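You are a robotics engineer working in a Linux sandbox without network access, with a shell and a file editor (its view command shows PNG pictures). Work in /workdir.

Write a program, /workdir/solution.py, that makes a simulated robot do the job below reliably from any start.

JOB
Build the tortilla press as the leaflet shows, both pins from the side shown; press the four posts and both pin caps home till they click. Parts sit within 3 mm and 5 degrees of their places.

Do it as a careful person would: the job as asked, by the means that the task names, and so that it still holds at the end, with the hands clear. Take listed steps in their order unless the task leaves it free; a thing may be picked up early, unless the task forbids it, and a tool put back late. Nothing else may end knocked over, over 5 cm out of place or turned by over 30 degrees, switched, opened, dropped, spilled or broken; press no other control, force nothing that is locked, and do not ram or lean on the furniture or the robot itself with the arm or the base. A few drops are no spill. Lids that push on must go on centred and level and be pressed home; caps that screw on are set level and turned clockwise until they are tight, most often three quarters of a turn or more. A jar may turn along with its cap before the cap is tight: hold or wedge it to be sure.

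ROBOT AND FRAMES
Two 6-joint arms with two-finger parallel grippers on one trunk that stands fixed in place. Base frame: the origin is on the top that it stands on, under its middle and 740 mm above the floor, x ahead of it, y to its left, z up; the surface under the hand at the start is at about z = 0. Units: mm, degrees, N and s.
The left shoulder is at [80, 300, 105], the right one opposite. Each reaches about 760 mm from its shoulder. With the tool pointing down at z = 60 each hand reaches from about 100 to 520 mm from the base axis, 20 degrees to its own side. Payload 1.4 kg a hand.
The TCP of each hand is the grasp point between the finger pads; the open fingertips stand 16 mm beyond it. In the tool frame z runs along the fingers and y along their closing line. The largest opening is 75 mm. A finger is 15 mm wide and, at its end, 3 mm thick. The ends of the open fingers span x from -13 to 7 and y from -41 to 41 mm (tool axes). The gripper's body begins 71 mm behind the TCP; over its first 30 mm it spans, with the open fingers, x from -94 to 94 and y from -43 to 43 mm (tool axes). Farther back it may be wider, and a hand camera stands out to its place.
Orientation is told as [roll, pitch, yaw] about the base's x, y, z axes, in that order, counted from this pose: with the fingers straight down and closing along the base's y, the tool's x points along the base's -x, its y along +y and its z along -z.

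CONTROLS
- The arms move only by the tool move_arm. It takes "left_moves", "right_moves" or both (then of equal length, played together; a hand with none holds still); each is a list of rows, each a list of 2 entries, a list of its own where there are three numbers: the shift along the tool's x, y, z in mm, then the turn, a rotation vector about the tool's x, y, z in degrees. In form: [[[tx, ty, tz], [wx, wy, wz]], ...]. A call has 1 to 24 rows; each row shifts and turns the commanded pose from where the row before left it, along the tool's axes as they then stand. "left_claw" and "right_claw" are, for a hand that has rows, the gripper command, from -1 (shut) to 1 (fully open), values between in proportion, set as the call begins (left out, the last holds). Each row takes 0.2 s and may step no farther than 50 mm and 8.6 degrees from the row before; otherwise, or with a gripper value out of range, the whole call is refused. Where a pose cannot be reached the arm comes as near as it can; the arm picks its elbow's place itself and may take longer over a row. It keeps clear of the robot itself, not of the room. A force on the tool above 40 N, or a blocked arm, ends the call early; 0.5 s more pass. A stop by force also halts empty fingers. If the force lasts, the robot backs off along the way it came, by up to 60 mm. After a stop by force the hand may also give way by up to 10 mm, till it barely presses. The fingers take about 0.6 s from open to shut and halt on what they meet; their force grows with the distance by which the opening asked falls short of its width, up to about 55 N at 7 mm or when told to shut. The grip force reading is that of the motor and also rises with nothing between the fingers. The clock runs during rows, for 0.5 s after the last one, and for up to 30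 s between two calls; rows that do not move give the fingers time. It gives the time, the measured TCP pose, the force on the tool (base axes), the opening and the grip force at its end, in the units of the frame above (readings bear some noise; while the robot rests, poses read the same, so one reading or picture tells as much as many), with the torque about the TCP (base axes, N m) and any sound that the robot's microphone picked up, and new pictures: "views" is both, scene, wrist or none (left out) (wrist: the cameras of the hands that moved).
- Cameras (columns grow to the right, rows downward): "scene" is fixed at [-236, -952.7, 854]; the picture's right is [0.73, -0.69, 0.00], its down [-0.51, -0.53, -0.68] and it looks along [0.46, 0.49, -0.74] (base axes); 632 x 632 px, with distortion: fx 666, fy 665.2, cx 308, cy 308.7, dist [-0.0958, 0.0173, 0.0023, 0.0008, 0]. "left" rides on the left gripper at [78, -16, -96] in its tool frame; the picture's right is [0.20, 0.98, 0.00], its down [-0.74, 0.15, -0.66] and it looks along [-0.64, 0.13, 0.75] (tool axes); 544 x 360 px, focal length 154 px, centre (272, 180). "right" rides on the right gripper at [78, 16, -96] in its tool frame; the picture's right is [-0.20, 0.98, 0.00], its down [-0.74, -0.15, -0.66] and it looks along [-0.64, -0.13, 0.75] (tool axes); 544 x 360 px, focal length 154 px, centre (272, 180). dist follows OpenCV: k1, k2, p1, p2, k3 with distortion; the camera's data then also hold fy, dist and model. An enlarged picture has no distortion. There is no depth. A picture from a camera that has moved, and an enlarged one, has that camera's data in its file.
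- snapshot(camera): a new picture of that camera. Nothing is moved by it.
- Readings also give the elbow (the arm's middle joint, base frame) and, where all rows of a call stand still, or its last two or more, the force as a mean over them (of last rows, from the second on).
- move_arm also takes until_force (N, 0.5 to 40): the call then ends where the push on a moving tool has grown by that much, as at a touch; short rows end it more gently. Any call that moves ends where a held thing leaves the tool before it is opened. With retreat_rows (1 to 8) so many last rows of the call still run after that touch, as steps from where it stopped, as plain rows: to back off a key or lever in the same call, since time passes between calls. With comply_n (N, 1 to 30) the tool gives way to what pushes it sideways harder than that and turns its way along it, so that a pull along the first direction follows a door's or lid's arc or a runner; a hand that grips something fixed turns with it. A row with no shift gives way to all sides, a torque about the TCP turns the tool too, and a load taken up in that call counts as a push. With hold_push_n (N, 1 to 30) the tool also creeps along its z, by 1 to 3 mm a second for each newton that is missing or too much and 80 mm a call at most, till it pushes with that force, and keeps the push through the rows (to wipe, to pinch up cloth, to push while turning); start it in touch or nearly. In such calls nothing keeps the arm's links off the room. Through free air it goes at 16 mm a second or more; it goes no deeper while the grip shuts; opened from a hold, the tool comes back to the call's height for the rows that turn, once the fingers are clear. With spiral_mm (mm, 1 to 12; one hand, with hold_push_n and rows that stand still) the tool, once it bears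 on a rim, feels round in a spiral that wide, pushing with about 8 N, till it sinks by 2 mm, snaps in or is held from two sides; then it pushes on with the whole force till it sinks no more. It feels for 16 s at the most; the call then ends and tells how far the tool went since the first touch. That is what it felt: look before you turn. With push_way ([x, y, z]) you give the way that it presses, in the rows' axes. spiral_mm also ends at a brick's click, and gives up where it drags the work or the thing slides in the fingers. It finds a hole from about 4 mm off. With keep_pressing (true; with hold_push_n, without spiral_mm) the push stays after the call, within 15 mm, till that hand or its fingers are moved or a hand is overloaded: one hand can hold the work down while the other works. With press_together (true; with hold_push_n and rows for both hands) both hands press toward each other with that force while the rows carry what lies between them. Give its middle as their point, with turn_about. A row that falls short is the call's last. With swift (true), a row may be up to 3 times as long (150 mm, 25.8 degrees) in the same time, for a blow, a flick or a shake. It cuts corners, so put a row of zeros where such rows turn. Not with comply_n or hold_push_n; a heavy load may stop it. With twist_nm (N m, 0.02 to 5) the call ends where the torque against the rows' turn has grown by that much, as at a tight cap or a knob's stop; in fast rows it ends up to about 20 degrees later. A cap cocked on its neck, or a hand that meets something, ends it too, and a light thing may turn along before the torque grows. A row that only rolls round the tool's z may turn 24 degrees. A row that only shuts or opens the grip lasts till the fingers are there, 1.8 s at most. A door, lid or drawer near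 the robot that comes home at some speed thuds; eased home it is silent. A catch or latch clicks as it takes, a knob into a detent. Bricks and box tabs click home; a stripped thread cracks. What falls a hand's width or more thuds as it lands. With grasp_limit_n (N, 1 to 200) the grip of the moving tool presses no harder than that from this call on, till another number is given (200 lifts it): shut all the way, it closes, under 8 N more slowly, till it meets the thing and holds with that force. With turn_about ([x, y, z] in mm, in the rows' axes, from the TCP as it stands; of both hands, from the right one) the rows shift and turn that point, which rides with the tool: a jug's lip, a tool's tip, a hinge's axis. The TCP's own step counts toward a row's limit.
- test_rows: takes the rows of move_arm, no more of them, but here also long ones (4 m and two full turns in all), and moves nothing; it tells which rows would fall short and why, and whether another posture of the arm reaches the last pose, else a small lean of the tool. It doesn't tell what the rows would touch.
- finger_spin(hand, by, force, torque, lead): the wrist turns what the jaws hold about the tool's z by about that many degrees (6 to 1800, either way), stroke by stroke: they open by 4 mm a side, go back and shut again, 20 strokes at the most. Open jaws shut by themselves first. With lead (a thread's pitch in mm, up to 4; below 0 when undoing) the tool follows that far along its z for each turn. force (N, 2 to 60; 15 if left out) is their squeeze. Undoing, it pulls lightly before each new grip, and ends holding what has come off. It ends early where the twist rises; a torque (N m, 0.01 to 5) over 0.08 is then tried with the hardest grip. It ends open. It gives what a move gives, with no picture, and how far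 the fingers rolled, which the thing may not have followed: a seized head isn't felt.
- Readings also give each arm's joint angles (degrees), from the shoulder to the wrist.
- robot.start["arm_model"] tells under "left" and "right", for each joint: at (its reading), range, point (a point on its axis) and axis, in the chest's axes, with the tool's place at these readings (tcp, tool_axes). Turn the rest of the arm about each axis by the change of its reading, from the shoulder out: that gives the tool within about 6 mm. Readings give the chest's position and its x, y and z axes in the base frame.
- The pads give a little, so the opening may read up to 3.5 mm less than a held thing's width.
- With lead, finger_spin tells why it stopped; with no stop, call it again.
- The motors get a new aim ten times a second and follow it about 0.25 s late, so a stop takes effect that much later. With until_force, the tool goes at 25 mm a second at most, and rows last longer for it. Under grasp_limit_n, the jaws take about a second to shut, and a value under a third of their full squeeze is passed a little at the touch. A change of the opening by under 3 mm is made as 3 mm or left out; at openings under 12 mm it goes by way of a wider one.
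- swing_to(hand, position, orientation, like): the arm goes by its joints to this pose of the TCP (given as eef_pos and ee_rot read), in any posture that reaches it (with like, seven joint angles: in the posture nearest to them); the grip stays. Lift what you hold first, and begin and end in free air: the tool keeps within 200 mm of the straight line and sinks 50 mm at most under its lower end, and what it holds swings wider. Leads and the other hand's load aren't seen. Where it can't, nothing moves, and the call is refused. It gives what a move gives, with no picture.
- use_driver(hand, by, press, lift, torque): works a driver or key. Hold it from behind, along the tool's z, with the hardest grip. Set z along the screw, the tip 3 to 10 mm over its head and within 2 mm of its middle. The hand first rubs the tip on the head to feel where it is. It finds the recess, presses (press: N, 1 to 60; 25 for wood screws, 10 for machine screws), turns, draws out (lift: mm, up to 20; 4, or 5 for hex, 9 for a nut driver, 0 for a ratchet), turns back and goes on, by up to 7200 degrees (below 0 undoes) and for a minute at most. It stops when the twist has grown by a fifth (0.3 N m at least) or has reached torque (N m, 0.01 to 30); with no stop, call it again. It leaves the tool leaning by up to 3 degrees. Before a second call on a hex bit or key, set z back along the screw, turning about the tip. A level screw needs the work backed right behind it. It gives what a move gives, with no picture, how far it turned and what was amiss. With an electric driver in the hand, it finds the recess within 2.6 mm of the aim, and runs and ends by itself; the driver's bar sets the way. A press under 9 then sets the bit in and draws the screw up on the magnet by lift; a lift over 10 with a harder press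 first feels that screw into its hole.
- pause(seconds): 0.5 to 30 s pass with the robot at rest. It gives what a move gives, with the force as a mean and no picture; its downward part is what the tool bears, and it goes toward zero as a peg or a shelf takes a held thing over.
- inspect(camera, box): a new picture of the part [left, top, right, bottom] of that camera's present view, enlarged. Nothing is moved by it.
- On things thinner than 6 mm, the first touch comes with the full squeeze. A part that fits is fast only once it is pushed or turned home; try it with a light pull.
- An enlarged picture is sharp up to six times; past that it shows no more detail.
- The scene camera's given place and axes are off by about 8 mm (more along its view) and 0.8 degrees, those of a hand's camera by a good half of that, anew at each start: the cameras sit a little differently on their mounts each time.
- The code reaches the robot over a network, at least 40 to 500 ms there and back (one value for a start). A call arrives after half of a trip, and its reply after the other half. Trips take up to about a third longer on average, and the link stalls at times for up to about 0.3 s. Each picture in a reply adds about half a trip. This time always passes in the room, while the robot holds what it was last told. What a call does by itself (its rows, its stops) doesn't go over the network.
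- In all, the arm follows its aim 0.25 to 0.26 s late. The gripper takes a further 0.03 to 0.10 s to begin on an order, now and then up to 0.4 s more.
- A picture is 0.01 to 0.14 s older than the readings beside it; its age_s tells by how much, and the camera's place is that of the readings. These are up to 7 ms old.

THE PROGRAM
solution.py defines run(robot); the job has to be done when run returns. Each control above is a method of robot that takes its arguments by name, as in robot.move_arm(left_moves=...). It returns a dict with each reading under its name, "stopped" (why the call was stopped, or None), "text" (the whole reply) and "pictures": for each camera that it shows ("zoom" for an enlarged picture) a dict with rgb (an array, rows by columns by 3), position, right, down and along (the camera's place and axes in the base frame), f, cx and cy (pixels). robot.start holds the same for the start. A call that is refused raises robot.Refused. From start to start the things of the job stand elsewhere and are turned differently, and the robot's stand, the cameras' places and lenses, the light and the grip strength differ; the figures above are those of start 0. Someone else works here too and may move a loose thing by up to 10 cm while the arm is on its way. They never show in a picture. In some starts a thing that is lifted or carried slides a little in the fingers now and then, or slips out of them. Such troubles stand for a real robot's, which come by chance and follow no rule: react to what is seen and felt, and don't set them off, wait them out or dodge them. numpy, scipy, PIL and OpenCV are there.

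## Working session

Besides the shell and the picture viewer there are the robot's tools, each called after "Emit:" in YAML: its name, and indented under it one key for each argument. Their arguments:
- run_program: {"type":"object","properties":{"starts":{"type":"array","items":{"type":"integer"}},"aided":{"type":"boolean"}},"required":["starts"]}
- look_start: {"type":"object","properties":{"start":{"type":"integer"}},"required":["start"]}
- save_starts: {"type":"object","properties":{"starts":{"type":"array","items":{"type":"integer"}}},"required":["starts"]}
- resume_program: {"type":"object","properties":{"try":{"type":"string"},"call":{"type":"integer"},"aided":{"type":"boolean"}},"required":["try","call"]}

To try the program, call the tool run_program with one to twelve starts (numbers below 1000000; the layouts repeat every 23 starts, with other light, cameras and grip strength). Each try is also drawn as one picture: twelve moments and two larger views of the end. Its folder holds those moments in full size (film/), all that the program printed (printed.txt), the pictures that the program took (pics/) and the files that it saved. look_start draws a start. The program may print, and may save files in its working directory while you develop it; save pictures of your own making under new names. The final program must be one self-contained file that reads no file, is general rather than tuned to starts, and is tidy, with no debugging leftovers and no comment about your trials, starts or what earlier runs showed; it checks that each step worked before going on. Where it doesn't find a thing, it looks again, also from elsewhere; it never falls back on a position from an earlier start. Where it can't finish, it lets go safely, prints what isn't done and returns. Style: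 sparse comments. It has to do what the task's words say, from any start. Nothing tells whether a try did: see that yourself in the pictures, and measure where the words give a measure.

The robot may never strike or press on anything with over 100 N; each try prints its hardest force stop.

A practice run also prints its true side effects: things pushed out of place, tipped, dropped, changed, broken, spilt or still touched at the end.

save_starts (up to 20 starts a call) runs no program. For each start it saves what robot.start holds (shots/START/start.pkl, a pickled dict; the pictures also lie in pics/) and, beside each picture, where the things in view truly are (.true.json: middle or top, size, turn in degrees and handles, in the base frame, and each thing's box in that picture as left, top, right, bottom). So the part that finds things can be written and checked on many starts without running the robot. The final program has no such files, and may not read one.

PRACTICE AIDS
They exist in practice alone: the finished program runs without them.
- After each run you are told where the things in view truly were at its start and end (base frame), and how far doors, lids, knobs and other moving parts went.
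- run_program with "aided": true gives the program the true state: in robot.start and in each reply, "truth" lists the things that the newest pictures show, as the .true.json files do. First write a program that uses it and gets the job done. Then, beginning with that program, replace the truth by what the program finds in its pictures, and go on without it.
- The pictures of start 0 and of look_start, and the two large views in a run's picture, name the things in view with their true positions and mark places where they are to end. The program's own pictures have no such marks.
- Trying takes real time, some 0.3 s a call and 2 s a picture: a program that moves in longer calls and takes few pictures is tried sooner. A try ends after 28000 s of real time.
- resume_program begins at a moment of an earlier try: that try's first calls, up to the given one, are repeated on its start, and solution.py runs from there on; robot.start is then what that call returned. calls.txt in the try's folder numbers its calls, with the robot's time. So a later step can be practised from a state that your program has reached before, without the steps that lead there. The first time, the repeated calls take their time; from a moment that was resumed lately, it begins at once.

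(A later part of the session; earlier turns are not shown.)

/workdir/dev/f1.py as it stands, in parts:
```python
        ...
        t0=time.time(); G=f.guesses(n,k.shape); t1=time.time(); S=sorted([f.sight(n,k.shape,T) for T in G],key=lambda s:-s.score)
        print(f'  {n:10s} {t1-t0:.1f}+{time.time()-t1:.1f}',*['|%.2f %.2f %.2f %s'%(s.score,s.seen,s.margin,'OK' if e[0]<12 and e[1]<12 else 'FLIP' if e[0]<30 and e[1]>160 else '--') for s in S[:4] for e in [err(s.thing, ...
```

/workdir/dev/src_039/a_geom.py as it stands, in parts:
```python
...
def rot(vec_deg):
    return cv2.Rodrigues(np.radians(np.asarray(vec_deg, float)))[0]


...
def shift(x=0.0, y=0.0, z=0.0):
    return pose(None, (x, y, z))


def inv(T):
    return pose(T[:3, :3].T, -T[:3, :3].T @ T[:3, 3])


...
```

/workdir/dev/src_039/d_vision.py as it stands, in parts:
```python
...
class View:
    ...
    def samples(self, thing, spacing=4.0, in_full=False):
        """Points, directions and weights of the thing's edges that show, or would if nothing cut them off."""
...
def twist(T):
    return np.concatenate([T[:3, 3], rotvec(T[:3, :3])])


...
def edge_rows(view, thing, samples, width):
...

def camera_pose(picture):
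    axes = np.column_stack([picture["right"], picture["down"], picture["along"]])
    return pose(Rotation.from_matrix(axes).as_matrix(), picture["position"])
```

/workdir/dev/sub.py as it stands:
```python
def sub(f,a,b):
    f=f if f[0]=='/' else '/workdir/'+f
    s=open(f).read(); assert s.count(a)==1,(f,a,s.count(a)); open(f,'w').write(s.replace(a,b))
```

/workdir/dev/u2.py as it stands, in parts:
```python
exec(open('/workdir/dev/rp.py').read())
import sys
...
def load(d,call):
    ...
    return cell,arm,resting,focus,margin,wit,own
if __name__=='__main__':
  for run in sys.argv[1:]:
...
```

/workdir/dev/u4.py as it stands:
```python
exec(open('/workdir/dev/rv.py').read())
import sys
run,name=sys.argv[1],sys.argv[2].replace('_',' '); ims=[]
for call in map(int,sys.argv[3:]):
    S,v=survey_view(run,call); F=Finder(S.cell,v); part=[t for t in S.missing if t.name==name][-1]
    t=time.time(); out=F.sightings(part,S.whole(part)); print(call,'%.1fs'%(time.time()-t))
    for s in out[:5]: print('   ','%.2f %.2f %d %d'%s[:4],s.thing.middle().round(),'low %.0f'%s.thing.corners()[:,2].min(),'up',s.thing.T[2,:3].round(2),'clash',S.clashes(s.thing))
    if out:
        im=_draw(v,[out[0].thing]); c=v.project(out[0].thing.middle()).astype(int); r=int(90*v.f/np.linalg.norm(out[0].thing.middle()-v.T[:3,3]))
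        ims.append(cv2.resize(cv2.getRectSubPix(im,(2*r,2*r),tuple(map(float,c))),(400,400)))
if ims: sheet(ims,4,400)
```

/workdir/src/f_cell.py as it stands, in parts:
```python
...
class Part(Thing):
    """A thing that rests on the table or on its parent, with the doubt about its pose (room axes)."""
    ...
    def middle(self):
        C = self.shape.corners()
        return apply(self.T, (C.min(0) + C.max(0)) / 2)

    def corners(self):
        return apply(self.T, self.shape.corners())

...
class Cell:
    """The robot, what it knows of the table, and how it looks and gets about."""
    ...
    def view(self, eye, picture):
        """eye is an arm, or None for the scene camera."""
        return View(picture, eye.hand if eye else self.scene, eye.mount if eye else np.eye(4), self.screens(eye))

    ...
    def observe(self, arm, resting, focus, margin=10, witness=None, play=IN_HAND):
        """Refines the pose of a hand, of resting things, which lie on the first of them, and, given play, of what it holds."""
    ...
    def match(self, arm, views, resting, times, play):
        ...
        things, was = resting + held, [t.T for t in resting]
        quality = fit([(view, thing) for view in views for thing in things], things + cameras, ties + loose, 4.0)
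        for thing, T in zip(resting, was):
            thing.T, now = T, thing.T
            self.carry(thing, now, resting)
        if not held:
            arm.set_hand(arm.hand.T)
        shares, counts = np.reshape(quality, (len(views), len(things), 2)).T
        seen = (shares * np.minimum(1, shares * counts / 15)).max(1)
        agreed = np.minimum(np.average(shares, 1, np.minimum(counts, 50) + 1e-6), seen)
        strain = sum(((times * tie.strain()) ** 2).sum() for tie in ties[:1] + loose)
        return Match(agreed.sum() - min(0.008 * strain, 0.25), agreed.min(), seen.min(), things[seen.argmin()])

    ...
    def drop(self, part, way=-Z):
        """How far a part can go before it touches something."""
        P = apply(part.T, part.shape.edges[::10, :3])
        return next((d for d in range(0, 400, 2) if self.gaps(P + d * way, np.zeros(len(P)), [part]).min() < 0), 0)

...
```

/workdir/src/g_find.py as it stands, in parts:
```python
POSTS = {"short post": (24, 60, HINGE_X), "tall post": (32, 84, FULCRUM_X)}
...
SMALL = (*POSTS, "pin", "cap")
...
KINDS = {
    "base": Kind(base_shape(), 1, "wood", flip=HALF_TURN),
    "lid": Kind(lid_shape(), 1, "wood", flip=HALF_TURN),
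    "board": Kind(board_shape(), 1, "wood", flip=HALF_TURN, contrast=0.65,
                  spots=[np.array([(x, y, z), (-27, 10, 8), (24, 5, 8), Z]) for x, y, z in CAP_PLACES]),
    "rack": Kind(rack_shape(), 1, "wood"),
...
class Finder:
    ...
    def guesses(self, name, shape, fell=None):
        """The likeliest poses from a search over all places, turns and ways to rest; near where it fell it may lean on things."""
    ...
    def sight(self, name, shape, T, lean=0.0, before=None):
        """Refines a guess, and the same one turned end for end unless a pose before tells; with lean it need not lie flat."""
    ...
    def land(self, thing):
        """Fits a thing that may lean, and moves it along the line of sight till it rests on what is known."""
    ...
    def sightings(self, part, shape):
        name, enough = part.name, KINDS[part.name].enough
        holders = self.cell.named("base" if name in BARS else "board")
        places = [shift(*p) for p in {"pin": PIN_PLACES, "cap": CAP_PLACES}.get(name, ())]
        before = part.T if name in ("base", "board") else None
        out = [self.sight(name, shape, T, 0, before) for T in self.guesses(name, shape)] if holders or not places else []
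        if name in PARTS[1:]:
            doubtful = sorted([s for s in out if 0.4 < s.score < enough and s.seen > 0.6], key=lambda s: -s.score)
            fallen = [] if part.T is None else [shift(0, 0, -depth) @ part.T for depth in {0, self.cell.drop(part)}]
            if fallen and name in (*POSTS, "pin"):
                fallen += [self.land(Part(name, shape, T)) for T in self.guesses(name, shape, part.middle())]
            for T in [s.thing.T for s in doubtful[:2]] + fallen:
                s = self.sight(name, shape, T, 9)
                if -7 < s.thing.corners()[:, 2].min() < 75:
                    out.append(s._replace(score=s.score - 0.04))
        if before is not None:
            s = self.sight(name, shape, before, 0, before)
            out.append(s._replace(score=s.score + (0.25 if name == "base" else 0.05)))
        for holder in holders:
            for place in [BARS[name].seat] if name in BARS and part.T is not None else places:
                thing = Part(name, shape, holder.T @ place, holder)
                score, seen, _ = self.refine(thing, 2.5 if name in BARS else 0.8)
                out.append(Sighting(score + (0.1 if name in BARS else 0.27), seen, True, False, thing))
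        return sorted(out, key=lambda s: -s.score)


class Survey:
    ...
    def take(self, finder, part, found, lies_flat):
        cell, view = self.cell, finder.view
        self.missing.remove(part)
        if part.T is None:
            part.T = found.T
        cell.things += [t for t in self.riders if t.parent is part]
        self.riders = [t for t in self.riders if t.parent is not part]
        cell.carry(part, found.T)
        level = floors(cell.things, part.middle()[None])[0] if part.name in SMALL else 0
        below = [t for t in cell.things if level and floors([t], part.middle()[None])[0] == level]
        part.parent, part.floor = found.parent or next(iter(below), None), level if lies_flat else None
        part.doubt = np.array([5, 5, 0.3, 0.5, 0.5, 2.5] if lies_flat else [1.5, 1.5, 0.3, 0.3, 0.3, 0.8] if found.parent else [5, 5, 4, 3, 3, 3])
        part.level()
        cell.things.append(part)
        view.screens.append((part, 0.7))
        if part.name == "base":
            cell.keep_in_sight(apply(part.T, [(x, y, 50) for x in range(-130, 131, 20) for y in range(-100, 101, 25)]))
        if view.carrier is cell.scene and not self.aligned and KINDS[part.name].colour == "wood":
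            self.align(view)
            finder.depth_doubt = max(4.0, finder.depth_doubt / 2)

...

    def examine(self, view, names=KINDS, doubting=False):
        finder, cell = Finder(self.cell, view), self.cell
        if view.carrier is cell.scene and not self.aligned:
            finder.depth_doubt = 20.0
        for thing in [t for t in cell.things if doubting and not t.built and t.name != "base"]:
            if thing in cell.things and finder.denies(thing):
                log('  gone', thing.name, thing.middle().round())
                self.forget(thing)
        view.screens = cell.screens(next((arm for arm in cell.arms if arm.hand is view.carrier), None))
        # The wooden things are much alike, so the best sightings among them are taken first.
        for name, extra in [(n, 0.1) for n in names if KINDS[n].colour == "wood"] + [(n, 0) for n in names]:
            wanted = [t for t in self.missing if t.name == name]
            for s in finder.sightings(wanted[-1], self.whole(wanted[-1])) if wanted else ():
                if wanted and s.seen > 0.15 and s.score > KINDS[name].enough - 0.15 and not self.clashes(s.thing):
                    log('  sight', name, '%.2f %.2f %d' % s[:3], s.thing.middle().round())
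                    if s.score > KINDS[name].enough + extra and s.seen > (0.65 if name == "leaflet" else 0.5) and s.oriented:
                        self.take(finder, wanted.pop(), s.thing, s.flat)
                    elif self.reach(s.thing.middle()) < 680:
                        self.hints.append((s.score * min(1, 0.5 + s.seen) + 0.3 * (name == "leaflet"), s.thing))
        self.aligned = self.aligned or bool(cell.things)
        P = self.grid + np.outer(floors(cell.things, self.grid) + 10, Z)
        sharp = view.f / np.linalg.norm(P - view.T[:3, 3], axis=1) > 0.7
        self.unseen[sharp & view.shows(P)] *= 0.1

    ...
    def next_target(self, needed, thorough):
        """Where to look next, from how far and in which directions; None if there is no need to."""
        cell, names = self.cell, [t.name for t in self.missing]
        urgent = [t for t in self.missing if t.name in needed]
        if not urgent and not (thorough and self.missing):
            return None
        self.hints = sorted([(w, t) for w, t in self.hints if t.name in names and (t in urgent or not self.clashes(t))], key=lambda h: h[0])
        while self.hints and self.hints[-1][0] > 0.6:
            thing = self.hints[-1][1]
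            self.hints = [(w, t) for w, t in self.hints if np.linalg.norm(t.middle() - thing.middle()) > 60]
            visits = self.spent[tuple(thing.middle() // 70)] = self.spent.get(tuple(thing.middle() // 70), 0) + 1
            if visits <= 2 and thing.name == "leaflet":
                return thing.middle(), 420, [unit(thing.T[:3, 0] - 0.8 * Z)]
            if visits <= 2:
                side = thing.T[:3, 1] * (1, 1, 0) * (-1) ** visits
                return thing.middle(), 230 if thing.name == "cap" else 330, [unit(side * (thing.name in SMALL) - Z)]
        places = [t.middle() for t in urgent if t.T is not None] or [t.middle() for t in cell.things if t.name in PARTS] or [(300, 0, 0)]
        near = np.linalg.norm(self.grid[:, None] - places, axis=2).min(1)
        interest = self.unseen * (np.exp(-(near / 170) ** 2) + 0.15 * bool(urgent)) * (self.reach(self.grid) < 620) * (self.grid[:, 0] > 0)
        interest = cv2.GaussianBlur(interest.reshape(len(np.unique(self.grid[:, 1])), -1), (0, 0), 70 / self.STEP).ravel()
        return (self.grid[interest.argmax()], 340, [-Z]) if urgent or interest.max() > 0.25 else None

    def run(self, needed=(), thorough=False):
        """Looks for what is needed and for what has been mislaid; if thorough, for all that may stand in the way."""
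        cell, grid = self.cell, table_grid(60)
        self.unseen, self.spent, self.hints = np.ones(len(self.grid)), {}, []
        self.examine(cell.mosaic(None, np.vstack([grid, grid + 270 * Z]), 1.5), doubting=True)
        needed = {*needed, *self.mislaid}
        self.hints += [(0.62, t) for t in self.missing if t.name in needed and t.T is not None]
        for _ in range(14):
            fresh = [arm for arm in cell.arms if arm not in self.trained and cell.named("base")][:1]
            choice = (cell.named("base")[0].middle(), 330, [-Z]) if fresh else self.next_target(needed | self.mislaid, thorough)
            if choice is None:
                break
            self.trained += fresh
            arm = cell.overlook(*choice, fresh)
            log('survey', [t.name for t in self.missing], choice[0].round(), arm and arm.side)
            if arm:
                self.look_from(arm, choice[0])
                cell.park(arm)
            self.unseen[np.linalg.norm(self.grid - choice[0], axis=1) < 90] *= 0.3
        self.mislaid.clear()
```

View /workdir/dev/o.jpg

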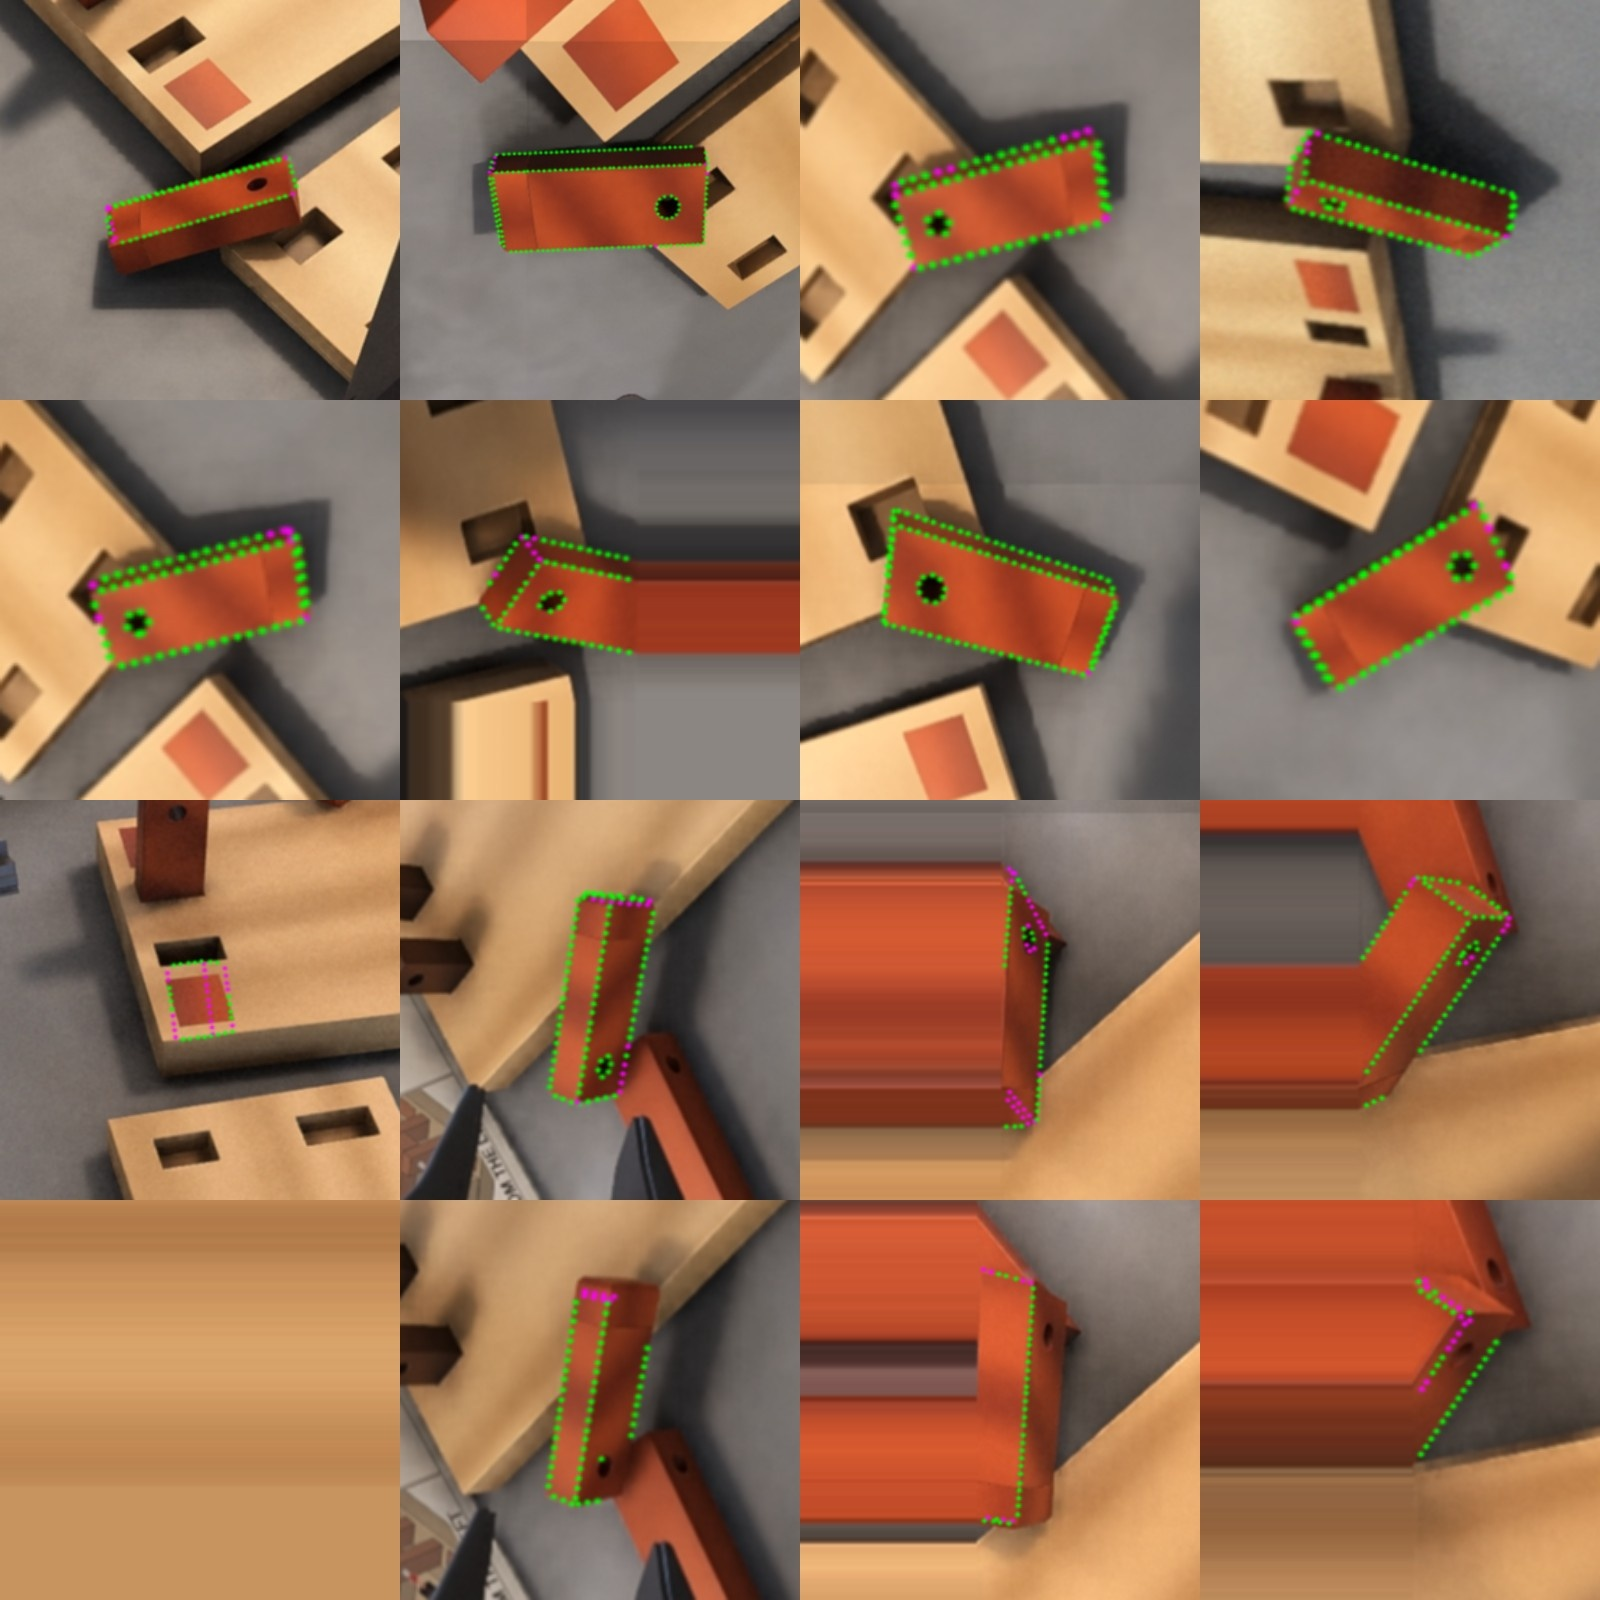

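```bash
cd /workdir && python3 - <<'EOF'
exec(open('dev/sub.py').read())
g='src/g_find.py'
sub(g,'''            doubtful = sorted([s for s in out if 0.4 < s.score < enough and s.seen > 0.6], key=lambda s: -s.score)
            fallen = [] if part.T is None else [shift(0, 0, -depth) @ part.T for depth in {0, self.cell.drop(part)}]
            if fallen and name in (*POSTS, "pin"):
                fallen += [self.land(Part(name, shape, T)) for T in self.guesses(name, shape, part.middle())]
            for T in [s.thing.T for s in doubtful[:2]] + fallen:
                s = self.sight(name, shape, T, 9)
''','''            fallen = [] if part.T is None else [shift(0, 0, -depth) @ part.T for depth in {0, self.cell.drop(part)}]
            doubtful = [s.thing.T for s in sorted(out, key=lambda s: -s.score) if s.score > 0.4 and s.seen > 0.6 and (fallen or s.score < enough)][:2]
            if fallen and name in (*POSTS, "pin"):
                doubtful = [self.land(Part(name, shape, T)) for T in doubtful + self.guesses(name, shape, part.middle())]
            for T in doubtful + fallen:
                s = self.sight(name, shape, T, 9)
''')
sub(g,'''                    if s.score > KINDS[name].enough + extra and s.seen > (0.65 if name == "leaflet" else 0.5) and s.oriented:
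''','''                    if s.score > KINDS[name].enough + extra and s.oriented and self.plain(s, view):
''')
sub(g,'''    def examine(self, view, names=KINDS, doubting=False):
''','''    def plain(self, s, view):
        """Whether enough of a thing was seen; a small one that leans has to be seen whole and from near by."""
        if s.thing.name in SMALL and not s.flat and not s.thing.parent:
            return s.seen > 0.8 and s.score > KINDS[s.thing.name].enough + 0.05 and view.carrier is not self.cell.scene
        return s.seen > (0.65 if s.thing.name == "leaflet" else 0.5)

    def examine(self, view, names=KINDS, doubting=False):
''')
sub(g,'''else [5, 5, 4, 3, 3, 3])''','''else [5, 5, 4, 4, 4, 4])''')
sub(g,'''            if visits <= 2:
                side = thing.T[:3, 1] * (1, 1, 0) * (-1) ** visits
                return''','''            if visits <= 2 + 2 * (thing.name in self.mislaid):
                side = rot(50 * (visits // 3) * Z) @ thing.T[:3, 1] * (1, 1, 0) * (-1) ** visits
                return''')
sub(g,'''        needed = {*needed, *self.mislaid}
''','''        needed = {*needed, *self.mislaid}
''')
EOF
python3 dev/u4.py 039_start121 tall_post 249 257 299 376 392 579 589 597 606 697 706 | grep -A2 "^[0-9]"
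```

```text
249 3.3s
    0.94 1.00 1 0 [ 395. -225.   42.] low 25 up [-1.   -0.05 -0.01] clash False
    0.93 1.00 1 0 [ 395. -225.   42.] low 25 up [-1.   -0.05 -0.01] clash False
--
257 1.7s
    0.75 0.46 1 0 [ 398. -233.   60.] low 23 up [-0.84  0.03 -0.54] clash False
    0.73 0.65 0 0 [ 396. -243.   63.] low 22 up [ 0.6  -0.34  0.73] clash False
--
299 1.9s
    0.80 0.65 0 0 [ 390. -228.   41.] low 25 up [1.   0.04 0.  ] clash False
    0.51 0.52 0 0 [ 390. -231.   61.] low 20 up [0.7  0.14 0.7 ] clash False
--
376 2.7s
    0.94 0.97 1 0 [ 390. -230.   42.] low 25 up [-1.   -0.05 -0.01] clash False
    0.88 0.69 0 1 [ 407. -239.   18.] low 2 up [-1. -0.  0.] clash True
--
392 1.9s
    0.83 0.57 0 0 [ 388. -222.   40.] low 19 up [ 0.95 -0.32  0.06] clash False
    0.79 0.70 0 0 [ 390. -221.   40.] low -2 up [-0.54  0.32  0.78] clash False
--
579 2.7s
    0.92 0.87 0 1 [ 395. -226.   14.] low -2 up [ 1.    0.01 -0.  ] clash False
    0.64 0.57 0 1 [ 713. -155.   41.] low -1 up [-0.   -0.01  1.  ] clash False
--
589 2.2s
    0.62 0.49 0 1 [ 394. -229.    8.] low -0 up [-0.  1.  0.] clash False
    0.52 0.87 0 0 [ 380. -254.   44.] low 19 up [-0.74  0.64  0.21] clash False
--
597 2.5s
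    0.94 0.77 0 1 [ 395. -223.   15.] low -1 up [-1. -0. -0.] clash False
    0.90 0.76 0 0 [ 395. -223.   15.] low -1 up [-1.   -0.01 -0.01] clash False
--
606 2.7s
    0.71 0.76 0 0 [701. 173.  42.] low -1 up [-0.01  0.02 -1.  ] clash False
    0.70 0.72 0 1 [706. 179.  42.] low 0 up [-0.  0. -1.] clash False
--
697 2.5s
    0.92 0.87 0 1 [ 396. -225.   16.] low -0 up [-1.   -0.01 -0.  ] clash False
    0.89 0.28 0 1 [ 716. -140.   43.] low 1 up [0. 0. 1.] clash False
--
706 2.7s
    1.01 0.88 1 1 [ 396. -223.   16.] low -0 up [1.   0.01 0.  ] clash False
    0.67 0.97 0 0 [ 399. -213.   48.] low 14 up [-0.2   0.76  0.61] clash False
```

View /workdir/dev/o.jpg

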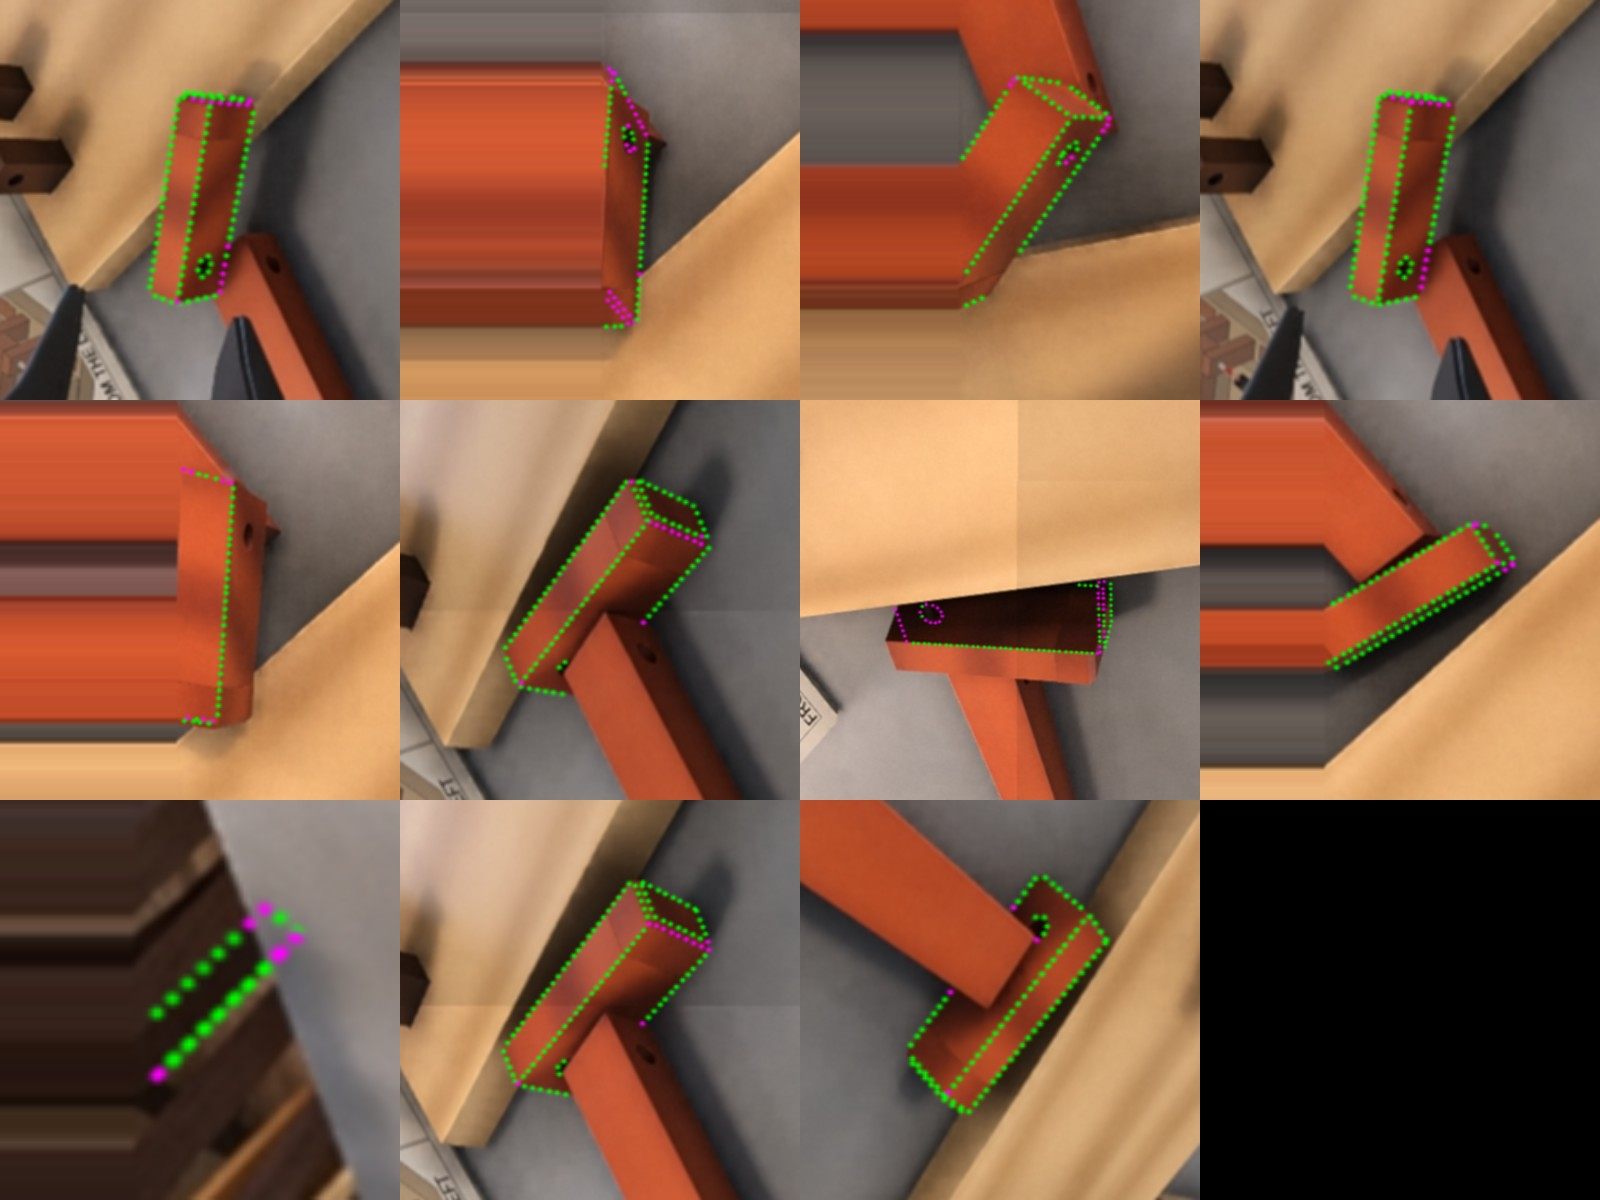

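```bash
cd /workdir && python3 - <<'EOF'
exec(open('dev/sub.py').read())
g='src/g_find.py'
sub(g,'2 + 2 * (thing.name in self.mislaid):','2 + 2 * (thing.name in needed):')
sub('src/d_vision.py','''def camera_pose(picture):''','''def lengthwise(views, thing, slender):
    """The share of edges met among those that fix a thing along its length; of a slender one, also at either end."""
    sights = [(edge_rows(view, thing, s, 0.8)[2], *s) for view in views for s in [view.samples(thing)] if len(s[0]) >= 4]
    if not sights:
        return 0.0
    trust, P, D, W = map(np.concatenate, zip(*sights))
    C = thing.shape.corners()
    k = np.ptp(C, axis=0).argmax()
    along = (P[:, k] - C[:, k].min()) / np.ptp(C[:, k])
    weights = W * np.array([1 - D[:, k] ** 2, slender & (along < 0.2), slender & (along > 0.8)])
    return ((weights @ trust + 6 * trust @ W / W.sum()) / (weights.sum(1) + 6)).min()


def camera_pose(picture):''')
sub('src/f_cell.py','''        seen = (shares * np.minimum(1, shares * counts / 15)).max(1)
''','''        seen = (shares * np.minimum(1, shares * counts / 15)).max(1)
        seen = np.minimum(seen, [lengthwise(views, t, t.name == "lever") + 0.08 for t in things])
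''')
EOF
cat > dev/u5.py <<'EOF'
__name__='x'
exec(open('/workdir/dev/u2.py').read().split("if __name__")[0].replace("exec(open('/workdir/dev/rp.py').read())","__name__='__main__'\nexec(open('/workdir/dev/rp.py').read())"))
d='/workdir/runs/039_start'+sys.argv[1]
m0=Cell.match
def m(self,*a):
    r=m0(self,*a); print('   %.2f %.2f %.2f'%r[:3],r.worst.name,end=';'); return r
Cell.match=m
for call in map(int,sys.argv[2:]):
    cell,arm,resting,focus,margin,wit,own=load(d,call); t=arm.held or resting[-1]; was=inv(arm.hand.T)@t.T; print(call,end=' ')
    try: cell.observe(arm,resting,focus,margin,wit); print(' ->',twist(inv(was)@inv(arm.hand.T)@t.T).round(1))
    except Lost as e: print(' ->',e)
EOF
python3 dev/u5.py 124 524 527 538 566 685; python3 dev/u5.py 120 623 626 635 776 779;  python3 dev/u5.py 132 457 474; python3 dev/u5.py 116 488 499; sh dev/lg.sh 039_start127 315 560 170 | grep -E "\] +pin|TROUB|plan|stopped|checkp|lay|set" | cut -c1-120
```

```text
524    0.41 0.42 0.42 lever;   0.50 0.58 0.58 lever;   0.38 0.63 0.63 lever; -> [ 8.6  4.6  1.4 -0.1  0.7  0.5]
527    0.41 0.41 0.41 lever;   0.43 0.44 0.44 lever;   0.43 0.45 0.45 lever; -> the lever is not seen where it was expected
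538    1.00 0.18 0.18 lever;   0.97 0.17 0.17 lever;   0.82 0.21 0.21 lever; -> the lever is not seen where it was expected
566    1.09 0.27 0.27 lever;   1.10 0.32 0.32 lever;   0.92 0.32 0.32 lever; -> the lever is not seen where it was expected
685    1.08 0.23 0.23 lever;   1.15 0.39 0.39 lever;   1.10 0.39 0.39 lever; -> the lever is not seen where it was expected
623    0.20 0.21 0.21 lever;   0.20 0.22 0.22 lever;   0.14 0.39 0.39 lever; -> the lever is not seen where it was expected
626    0.18 0.18 0.18 lever;   0.18 0.18 0.18 lever;   0.18 0.18 0.18 lever; -> the lever is not seen where it was expected
635    1.07 0.16 0.16 lever;   1.01 0.14 0.14 lever;   0.85 0.18 0.18 lever; -> the lever is not seen where it was expected
776    1.16 0.39 0.39 lever;   1.15 0.43 0.43 lever;   1.02 0.44 0.44 lever; -> the lever is not seen where it was expected
779    1.30 0.48 0.48 lever;   1.30 0.48 0.48 lever;   1.25 0.45 0.45 lever; -> the lever is not seen where it was expected
457    0.74 0.74 0.74 lever;   0.87 0.89 0.89 lever; -> [3.1 0.4 0.1 0.  0.  0.1]
474    1.49 0.71 0.79 lever;   1.55 0.74 0.74 lever;   1.07 0.59 0.59 lever; -> [-2.7 -0.  -0.1 -0.1  0.4  0.1]
488    1.63 0.72 0.72 lever;   1.63 0.72 0.72 lever;   1.65 0.75 0.75 lever; -> [-0.3 -0.   0.  -0.   0.  -0. ]
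499    1.64 0.77 0.77 lever; -> [ 0.9  0.6 -1.   0.4  0.   0.3]
[315] obs rw ['1.63 0.73 0.75 pin', '1.63 0.75 0.76 pin', '1.62 0.76 0.80 pin'] base: [ 0.1 0.6 0.3 0. -0.1 0.2] pin: [-
[315] pin [ -1. -83.2 -2.9] [ -1.4 -83.2 -3.2] [ 1.4 -0.2 -1.5] [ 333.8 -331.38]
[318] obs rw ['1.78 0.87 0.91 pin'] base: [ 0.6 -0.1 -0.5 0.1 0. -0.2] pin: [ 0. 0.6 0.8 0.3 0. -0.1]
[318] pin [ 1.6 -79.9 1. ] [ 0.7 -79.9 0.9] [ 2.5 -1.4 -0.3] [ 334.09 -331.48]
[321] obs rw ['0.88 0.88 0.90 base'] base: [-0.1 0.6 -0.7 -0.7 -0. 0.1] pin: [ 0. 0. -0. -0. 0. 0.]
[321] pin [ 1.4 -66.6 1. ] [ 0.8 -66.6 1.2] [ 3.9 -2.2 -1.1] [ 333.67 -329.82]
[324] obs rw ['0.90 0.91 0.93 base'] base: [ 0.2 -0.2 0.1 -0.1 -0.1 0. ] pin: [ 0. 0. -0. 0. -0. -0.]
[324] pin [ 0.8 -52.1 0.8] [ 0.2 -52.1 1. ] [ 1.8 -1.9 -2.5] [ 333.65 -329.53]
[327] obs rw ['0.86 0.86 0.89 base'] base: [-0. 0.1 0.4 -0.1 0.1 -0.1] pin: [ 0. -0. -0. -0. -0. 0.]
[327] pin [ 0.8 -38.7 0.3] [ 0.2 -38.7 0.3] [ 6.1 -2.2 0.4] [ 334. -329.25]
[330] obs rw ['0.83 0.84 0.87 base'] base: [ 0.8 1.6 -0.1 0.3 0. 1. ] pin: [ 0. 0. -0. -0. 0. 0.]
[330] pin [ 0. -30.3 0.7] [ 0.8 -30.3 -0.6] [ 4.2 -3.8 -2.7] [ 334.85 -328.33]
[333] obs rw ['0.85 0.87 0.89 base'] base: [1. 3.8 0.1 0.1 0.1 1.4] pin: [ 0. 0. -0. -0. -0. 0.]
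[333] pin [ -1.4 -26.8 0.4] [ 1.5 -26.9 -1.5] [ 3.7 -3.4 -3.5] [ 335.98 -325.4 ]
[337] obs rw ['0.87 0.89 0.90 base'] base: [ 1.1 3.8 0.1 -0.2 0. 1.5] pin: [ 0. 0. -0. 0. 0. 0.]
[337] pin [ -1.9 -27.7 0.2] [ 2.9 -27.8 -0.6] [ 4.1 -3.4 -3.2] [ 336.98 -321.72]
[341] obs rw ['0.89 0.90 0.90 base'] base: [ 0.7 2.4 -0.1 -0. 0. 0.8] pin: [-0. 0. -0. 0. -0. 0.]
[341] pin [ -2.2 -27.6 0.1] [ 3.4 -27.8 -1.2] [ 3. -4.3 -3.2] [ 337.63 -319.37]
[345] obs rw ['0.88 0.89 0.91 base'] base: [-0.4 2.8 -0. -0. 0.1 0.8] pin: [ 0. 0. -0. -0. 0. -0.]
[345] pin [ -2.2 -27.6 0.1] [ 3.9 -27.8 -1.3] [-0.4 -2.6 -5.1] [ 337.51 -316.82]
[349] obs rw ['0.87 0.88 0.90 base'] base: [-1.2 3.4 0.1 -0. 0.1 0.1] pin: [-0. 0. -0. -0. -0. -0.]
[349] pin [ -2.2 -27.6 0.3] [ 4.3 -27.9 -1.5] [-1. -2.6 -6.3] [ 336.58 -313.76]
[352] obs rw ['0.86 0.88 0.89 base'] base: [-0.3 -6.1 -0.5 -0.1 -0.1 -1.4] pin: [-0. -0. -0. -0. 0. 0.]
[352] pin [ -2.2 -27.9 0.2] [ 3.7 -28.1 1.2] [-4.9 2.4 -6.7] [ 336.17 -318.5 ]
[356] obs rw ['0.90 0.90 0.92 base'] base: [-0.3 -0.2 -0.1 -0.1 0. -0. ] pin: [ 0. -0. -0. 0. 0. -0.]
[356] pin [ -2.5 -30.7 0.4] [ 3.6 -30.9 1.1] [ 0.6 1.1 -2.5] [ 335.77 -318.51]
[360] obs rw ['0.88 0.88 0.89 base'] base: [-0.3 -0.9 -0. -0.1 0. -0.3] pin: [ 0. -0. -0. 0. 0. 0.]
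[360] pin [ -2.3 -31.3 0.7] [ 3.2 -31.5 1.9] [-5.7 2.4 -5.6] [ 335.56 -318.96]
[364] obs rw ['0.87 0.87 0.89 base'] base: [ 0.1 0.1 -0.2 -0.1 -0. 0.2] pin: [ 0. -0. -0. -0. -0. -0.]
[364] pin [ -2.5 -33.6 0.1] [ 3.3 -33.8 1.5] [-5.1 2.4 -3.5] [ 335.55 -318.46]
[368] obs rw ['0.88 0.88 0.90 base'] base: [-0.4 -1.2 -0.1 -0.1 -0. -0.6] pin: [ 0. -0. -0. 0. -0. -0.]
[368] pin [ -1.8 -33.2 0.5] [ 3.1 -33.3 2.1] [-5.7 2.1 -4.8] [ 335.08 -319.22]
[370] TROUBLE the pin does not go through ['attempt:2314', 'g:2515', 'fit_pin:2218']
[385] checkpoint fit_pin
[385] checkpoint review
[390] checkpoint lay
[390] lay lid [0.9 0.7 0.8] [ 0.9 -0.4]
[390] plan pin 8.0 0.0s | r w18/29 tilt 15>5 to [ 437. -373. 68.]
[394] obs r ['1.53 0.67 0.67 pin', '1.56 0.70 0.70 pin', '1.54 0.71 0.71 pin'] base: [-1.3 1.8 -1. 0.3 0.2 0.1] pin: [-2
[399] obs r ['1.64 0.77 0.77 pin'] base: [ 0.3 -0.8 -0. 0.1 -0.1 -0.2] pin: [-0. -1.3 -0.1 0.2 -0.1 -0.3]
[407] obs rw ['0.91 0.91 0.92 base'] base: [ 0. 2.2 -0.2 0.1 0.1 0.3] pin: [-0. 0. -0. -0. -0. -0.]
[407] pin [ -2.5 -26. 1.4] [ 2.2 -26.2 -1.3] [-0.9 -5. 1.2] [ 335.41 -317.37]
[411] obs rw ['0.91 0.91 0.92 base'] base: [ 0.1 -0. -0.1 0. -0. -0. ] pin: [-0. 0. -0. 0. -0. -0.]
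[411] pin [ -2.4 -25.7 1.1] [ 2. -25.8 -1.3] [-1.2 -3.1 0. ] [ 335.49 -317.53]
[415] obs rw ['0.90 0.90 0.92 base'] base: [ 0.1 0.4 0. 0.1 -0. 0. ] pin: [ 0. -0. -0. 0. -0. -0.]
[415] pin [ -2.3 -25.4 1.1] [ 2.2 -25.5 -1.9] [-2.6 -4.4 0.2] [ 335.49 -317.37]
[419] obs rw ['0.91 0.91 0.93 base'] base: [-0.3 0.4 -0.1 0. 0. 0.1] pin: [ 0. 0. -0. 0. 0. -0.]
[419] pin [ -2.2 -25.2 1.3] [ 2.2 -25.3 -2.2] [-3.8 -4.7 -1. ] [ 335.34 -317.18]
[423] obs rw ['0.91 0.91 0.92 base'] base: [ 0.1 0.5 -0.2 0.1 0. 0.1] pin: [-0. -0. -0. -0. -0. 0.]
[423] pin [ -2.3 -25.1 0.8] [ 2.4 -25.4 -2.7] [-1.4 -4.6 -0.5] [ 335.58 -316.99]
[426] obs rw ['0.90 0.90 0.93 base'] base: [-0.6 -3.7 -0.4 -0.1 0.1 -0.6] pin: [-0. -0. -0. 0. 0. 0.]
[426] pin [ -1.6 -25.8 0.1] [ 1.5 -25.9 1. ] [0.9 3.4 6.6] [ 335.42 -320. ]
[430] obs rw ['0.92 0.92 0.93 base'] base: [-0. 0.7 -0. 0. -0. 0.1] pin: [-0. -0. -0. 0. 0. 0.]
[430] pin [ -2. -26.2 0.2] [ 1.9 -26.3 0.7] [-4.9 1.5 1.9] [ 335.3 -319.38]
[434] obs rw ['0.91 0.91 0.93 base'] base: [ 0.3 -0. 0.1 0. -0.1 0. ] pin: [-0. -0. -0. 0. 0. -0.]
[434] pin [ -2. -26.4 0.4] [ 1.8 -26.4 0.6] [-4.2 3.2 -0.3] [ 335.3 -319.42]
[438] obs rw ['0.91 0.91 0.92 base'] base: [-0.3 -0.1 -0.2 0. 0. -0. ] pin: [ 0. -0. -0. -0. -0. 0.]
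[438] pin [ -1.9 -26.3 0.1] [ 2. -26.4 0.1] [-1. 3.5 3.8] [ 335.15 -319.57]
[442] obs rw ['0.94 0.94 0.95 base'] base: [ 0.2 0.1 -0. 0. -0. -0.1] pin: [ 0. -0. -0. 0. 0. -0.]
[442] pin [ -1.6 -26.6 0.1] [ 1.9 -26.6 0.5] [-5.2 2.9 2. ] [ 335.27 -319.49]
[444] TROUBLE the pin does not go through ['attempt:2314', 'g:2515', 'fit_pin:2218']
[457] checkpoint fit_pin
[457] checkpoint review
[462] checkpoint lay
[462] lay lid [1.2 0.6 0.7] [ 1.2 -0.2]
[462] plan pin 9.1 0.1s | r w18/29 tilt -18>-18 to [ 435. -375. 68.]
[466] obs r ['1.61 0.76 0.76 pin', '1.64 0.80 0.80 pin'] base: [-1. 3.2 -0.5 0.4 0.1 0.3] pin: [-2.4 3.3 -1.1 0.2 0.2 -2
[469] obs r ['1.70 0.83 0.83 pin'] base: [ 0.1 0.5 0. 0.1 0. -0.2] pin: [-0.1 0.1 -0.3 0.2 0. -0.3]
[476] obs rw ['0.91 0.92 0.96 base'] base: [ 0.3 1.4 0.2 0.2 -0. 0.1] pin: [-0. -0. -0. 0. -0. -0.]
[476] pin [ -2.3 -25.3 0.6] [ 2.2 -25.5 -3. ] [ 2.3 -6.5 1.6] [ 335.73 -316.98]
[480] obs rw ['0.91 0.91 0.94 base'] base: [-0.3 0.4 0.1 0.1 -0. 0.1] pin: [ 0. -0. -0. -0. -0. -0.]
[480] pin [ -2. -24.7 0.2] [ 2.6 -24.9 -3.7] [ 1.4 -6. -0.1] [ 335.42 -316.86]
[484] obs rw ['0.93 0.93 0.96 base'] base: [ 0.3 0.6 -0.1 0.1 0.1 0.2] pin: [-0. -0. -0. 0. 0. -0.]
[484] pin [ -1.9 -24. 0.3] [ 2.7 -24.3 -4. ] [-2.8 -5.8 -0.4] [ 335.76 -316.64]
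[488] obs rw ['0.93 0.93 0.96 base'] base: [ 0.1 0.7 -0.1 0.1 0.1 0.1] pin: [-0. 0. -0. 0. 0. 0.]
[488] pin [ -2. -23.9 0.2] [ 2.7 -24.2 -3.9] [-4.8 -4. -1.1] [ 336. -316.24]
[492] obs rw ['0.91 0.91 0.96 base'] base: [ 0.2 0.5 0.1 0.1 -0. 0.1] pin: [ 0. 0. -0. 0. 0. 0.]
[492] pin [ -2. -23.9 0.5] [ 2.7 -24.1 -3.6] [-5.5 -3.9 -1.4] [ 336.18 -315.99]
[495] obs rw ['0.93 0.94 0.96 base'] base: [-0.7 -2.9 -0.2 -0. 0.1 -0.4] pin: [-0. -0. -0. 0. 0. -0.]
[495] pin [ -1.9 -24.4 -0. ] [ 1.8 -24.4 0.2] [-4.4 3.4 0.8] [ 335.97 -318.61]
[499] obs rw ['0.92 0.92 0.96 base'] base: [ 0.2 -0. -0.1 -0. 0. 0.1] pin: [-0. 0. -0. 0. 0. 0.]
[499] pin [ -1.9 -24.8 -0.3] [ 2.2 -24.9 -0.3] [-1.7 2.5 0. ] [ 336.23 -318.68]
[503] obs rw ['0.93 0.93 0.96 base'] base: [ 0.1 0.3 0.1 0. -0. -0. ] pin: [-0. 0. -0. -0. 0. -0.]
[503] pin [ -2.2 -25.2 -0.1] [ 2.1 -25.4 0. ] [-3.2 2.5 -0.4] [ 336.29 -318.54]
[507] obs rw ['0.92 0.92 0.96 base'] base: [-0.2 0.2 -0.1 0. 0.1 -0. ] pin: [ 0. -0. -0. 0. 0. 0.]
[507] pin [ -2.3 -25.7 -0.2] [ 2.1 -25.8 0.2] [-4.5 3. 0.5] [ 336.24 -318.43]
[511] obs rw ['0.93 0.93 0.96 base'] base: [0.2 0.1 0. 0. 0. 0. ] pin: [-0. -0. -0. 0. -0. -0.]
[511] pin [ -2.6 -26.1 -0.1] [ 2. -26.2 0.2] [-3.8 3.4 -1.2] [ 336.48 -318.46]
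[513] TROUBLE the pin does not go through ['attempt:2314', 'g:2515', 'fit_pin:2218']
[526] checkpoint fit_pin
[526] checkpoint review
[531] checkpoint lay
[531] lay lid [1.2 0.5 0.6] [ 1.2 -0.1]
[531] plan pin 11.4 0.6s | r w18/29 tilt 25>25 to [ 436. -374. 67.]
[534] obs r ['1.60 0.72 0.72 pin', '1.55 0.68 0.68 pin', '1.53 0.69 0.69 pin'] base: [ 0.3 1.4 -0.9 -0. 0. 0.2] pin: [-2
[542] obs rw ['0.91 0.91 0.91 base'] base: [-0.4 1.2 0.1 0.1 0. 0.1] pin: [-0. -0. -0. -0. -0. -0.]
[542] pin [ -0.3 -20.7 -0.7] [ 1.8 -20.7 -2.7] [ 0.7 -8.3 5.9] [ 336.3 -316.18]
[545] obs rw ['0.90 0.90 0.91 base'] base: [-0.1 0.2 0.2 -0.1 0. -0.1] pin: [-0. -0. -0. -0. -0. 0.]
[545] pin [ -0.2 -18.4 -0.7] [ 1.9 -18.5 -2.8] [-2.5 -3.4 2. ] [ 336.19 -315.79]
[547] checkpoint fit_cap
[547] plan cap 11.0 0.1s | l w18/29 tilt -56>-56 to [ 430. -259. 64.]
[547] plan pin 7.2 0.0s | r w0/0 tilt -14>-14 to [ 435. -364. 60.]
[550] plan cap 18.6 1.6s | r w18/29 tilt -30>0 to [ 249. -180. 22.] | l w18/29 tilt -45>-60 to [ 427. -258. 64.]
```

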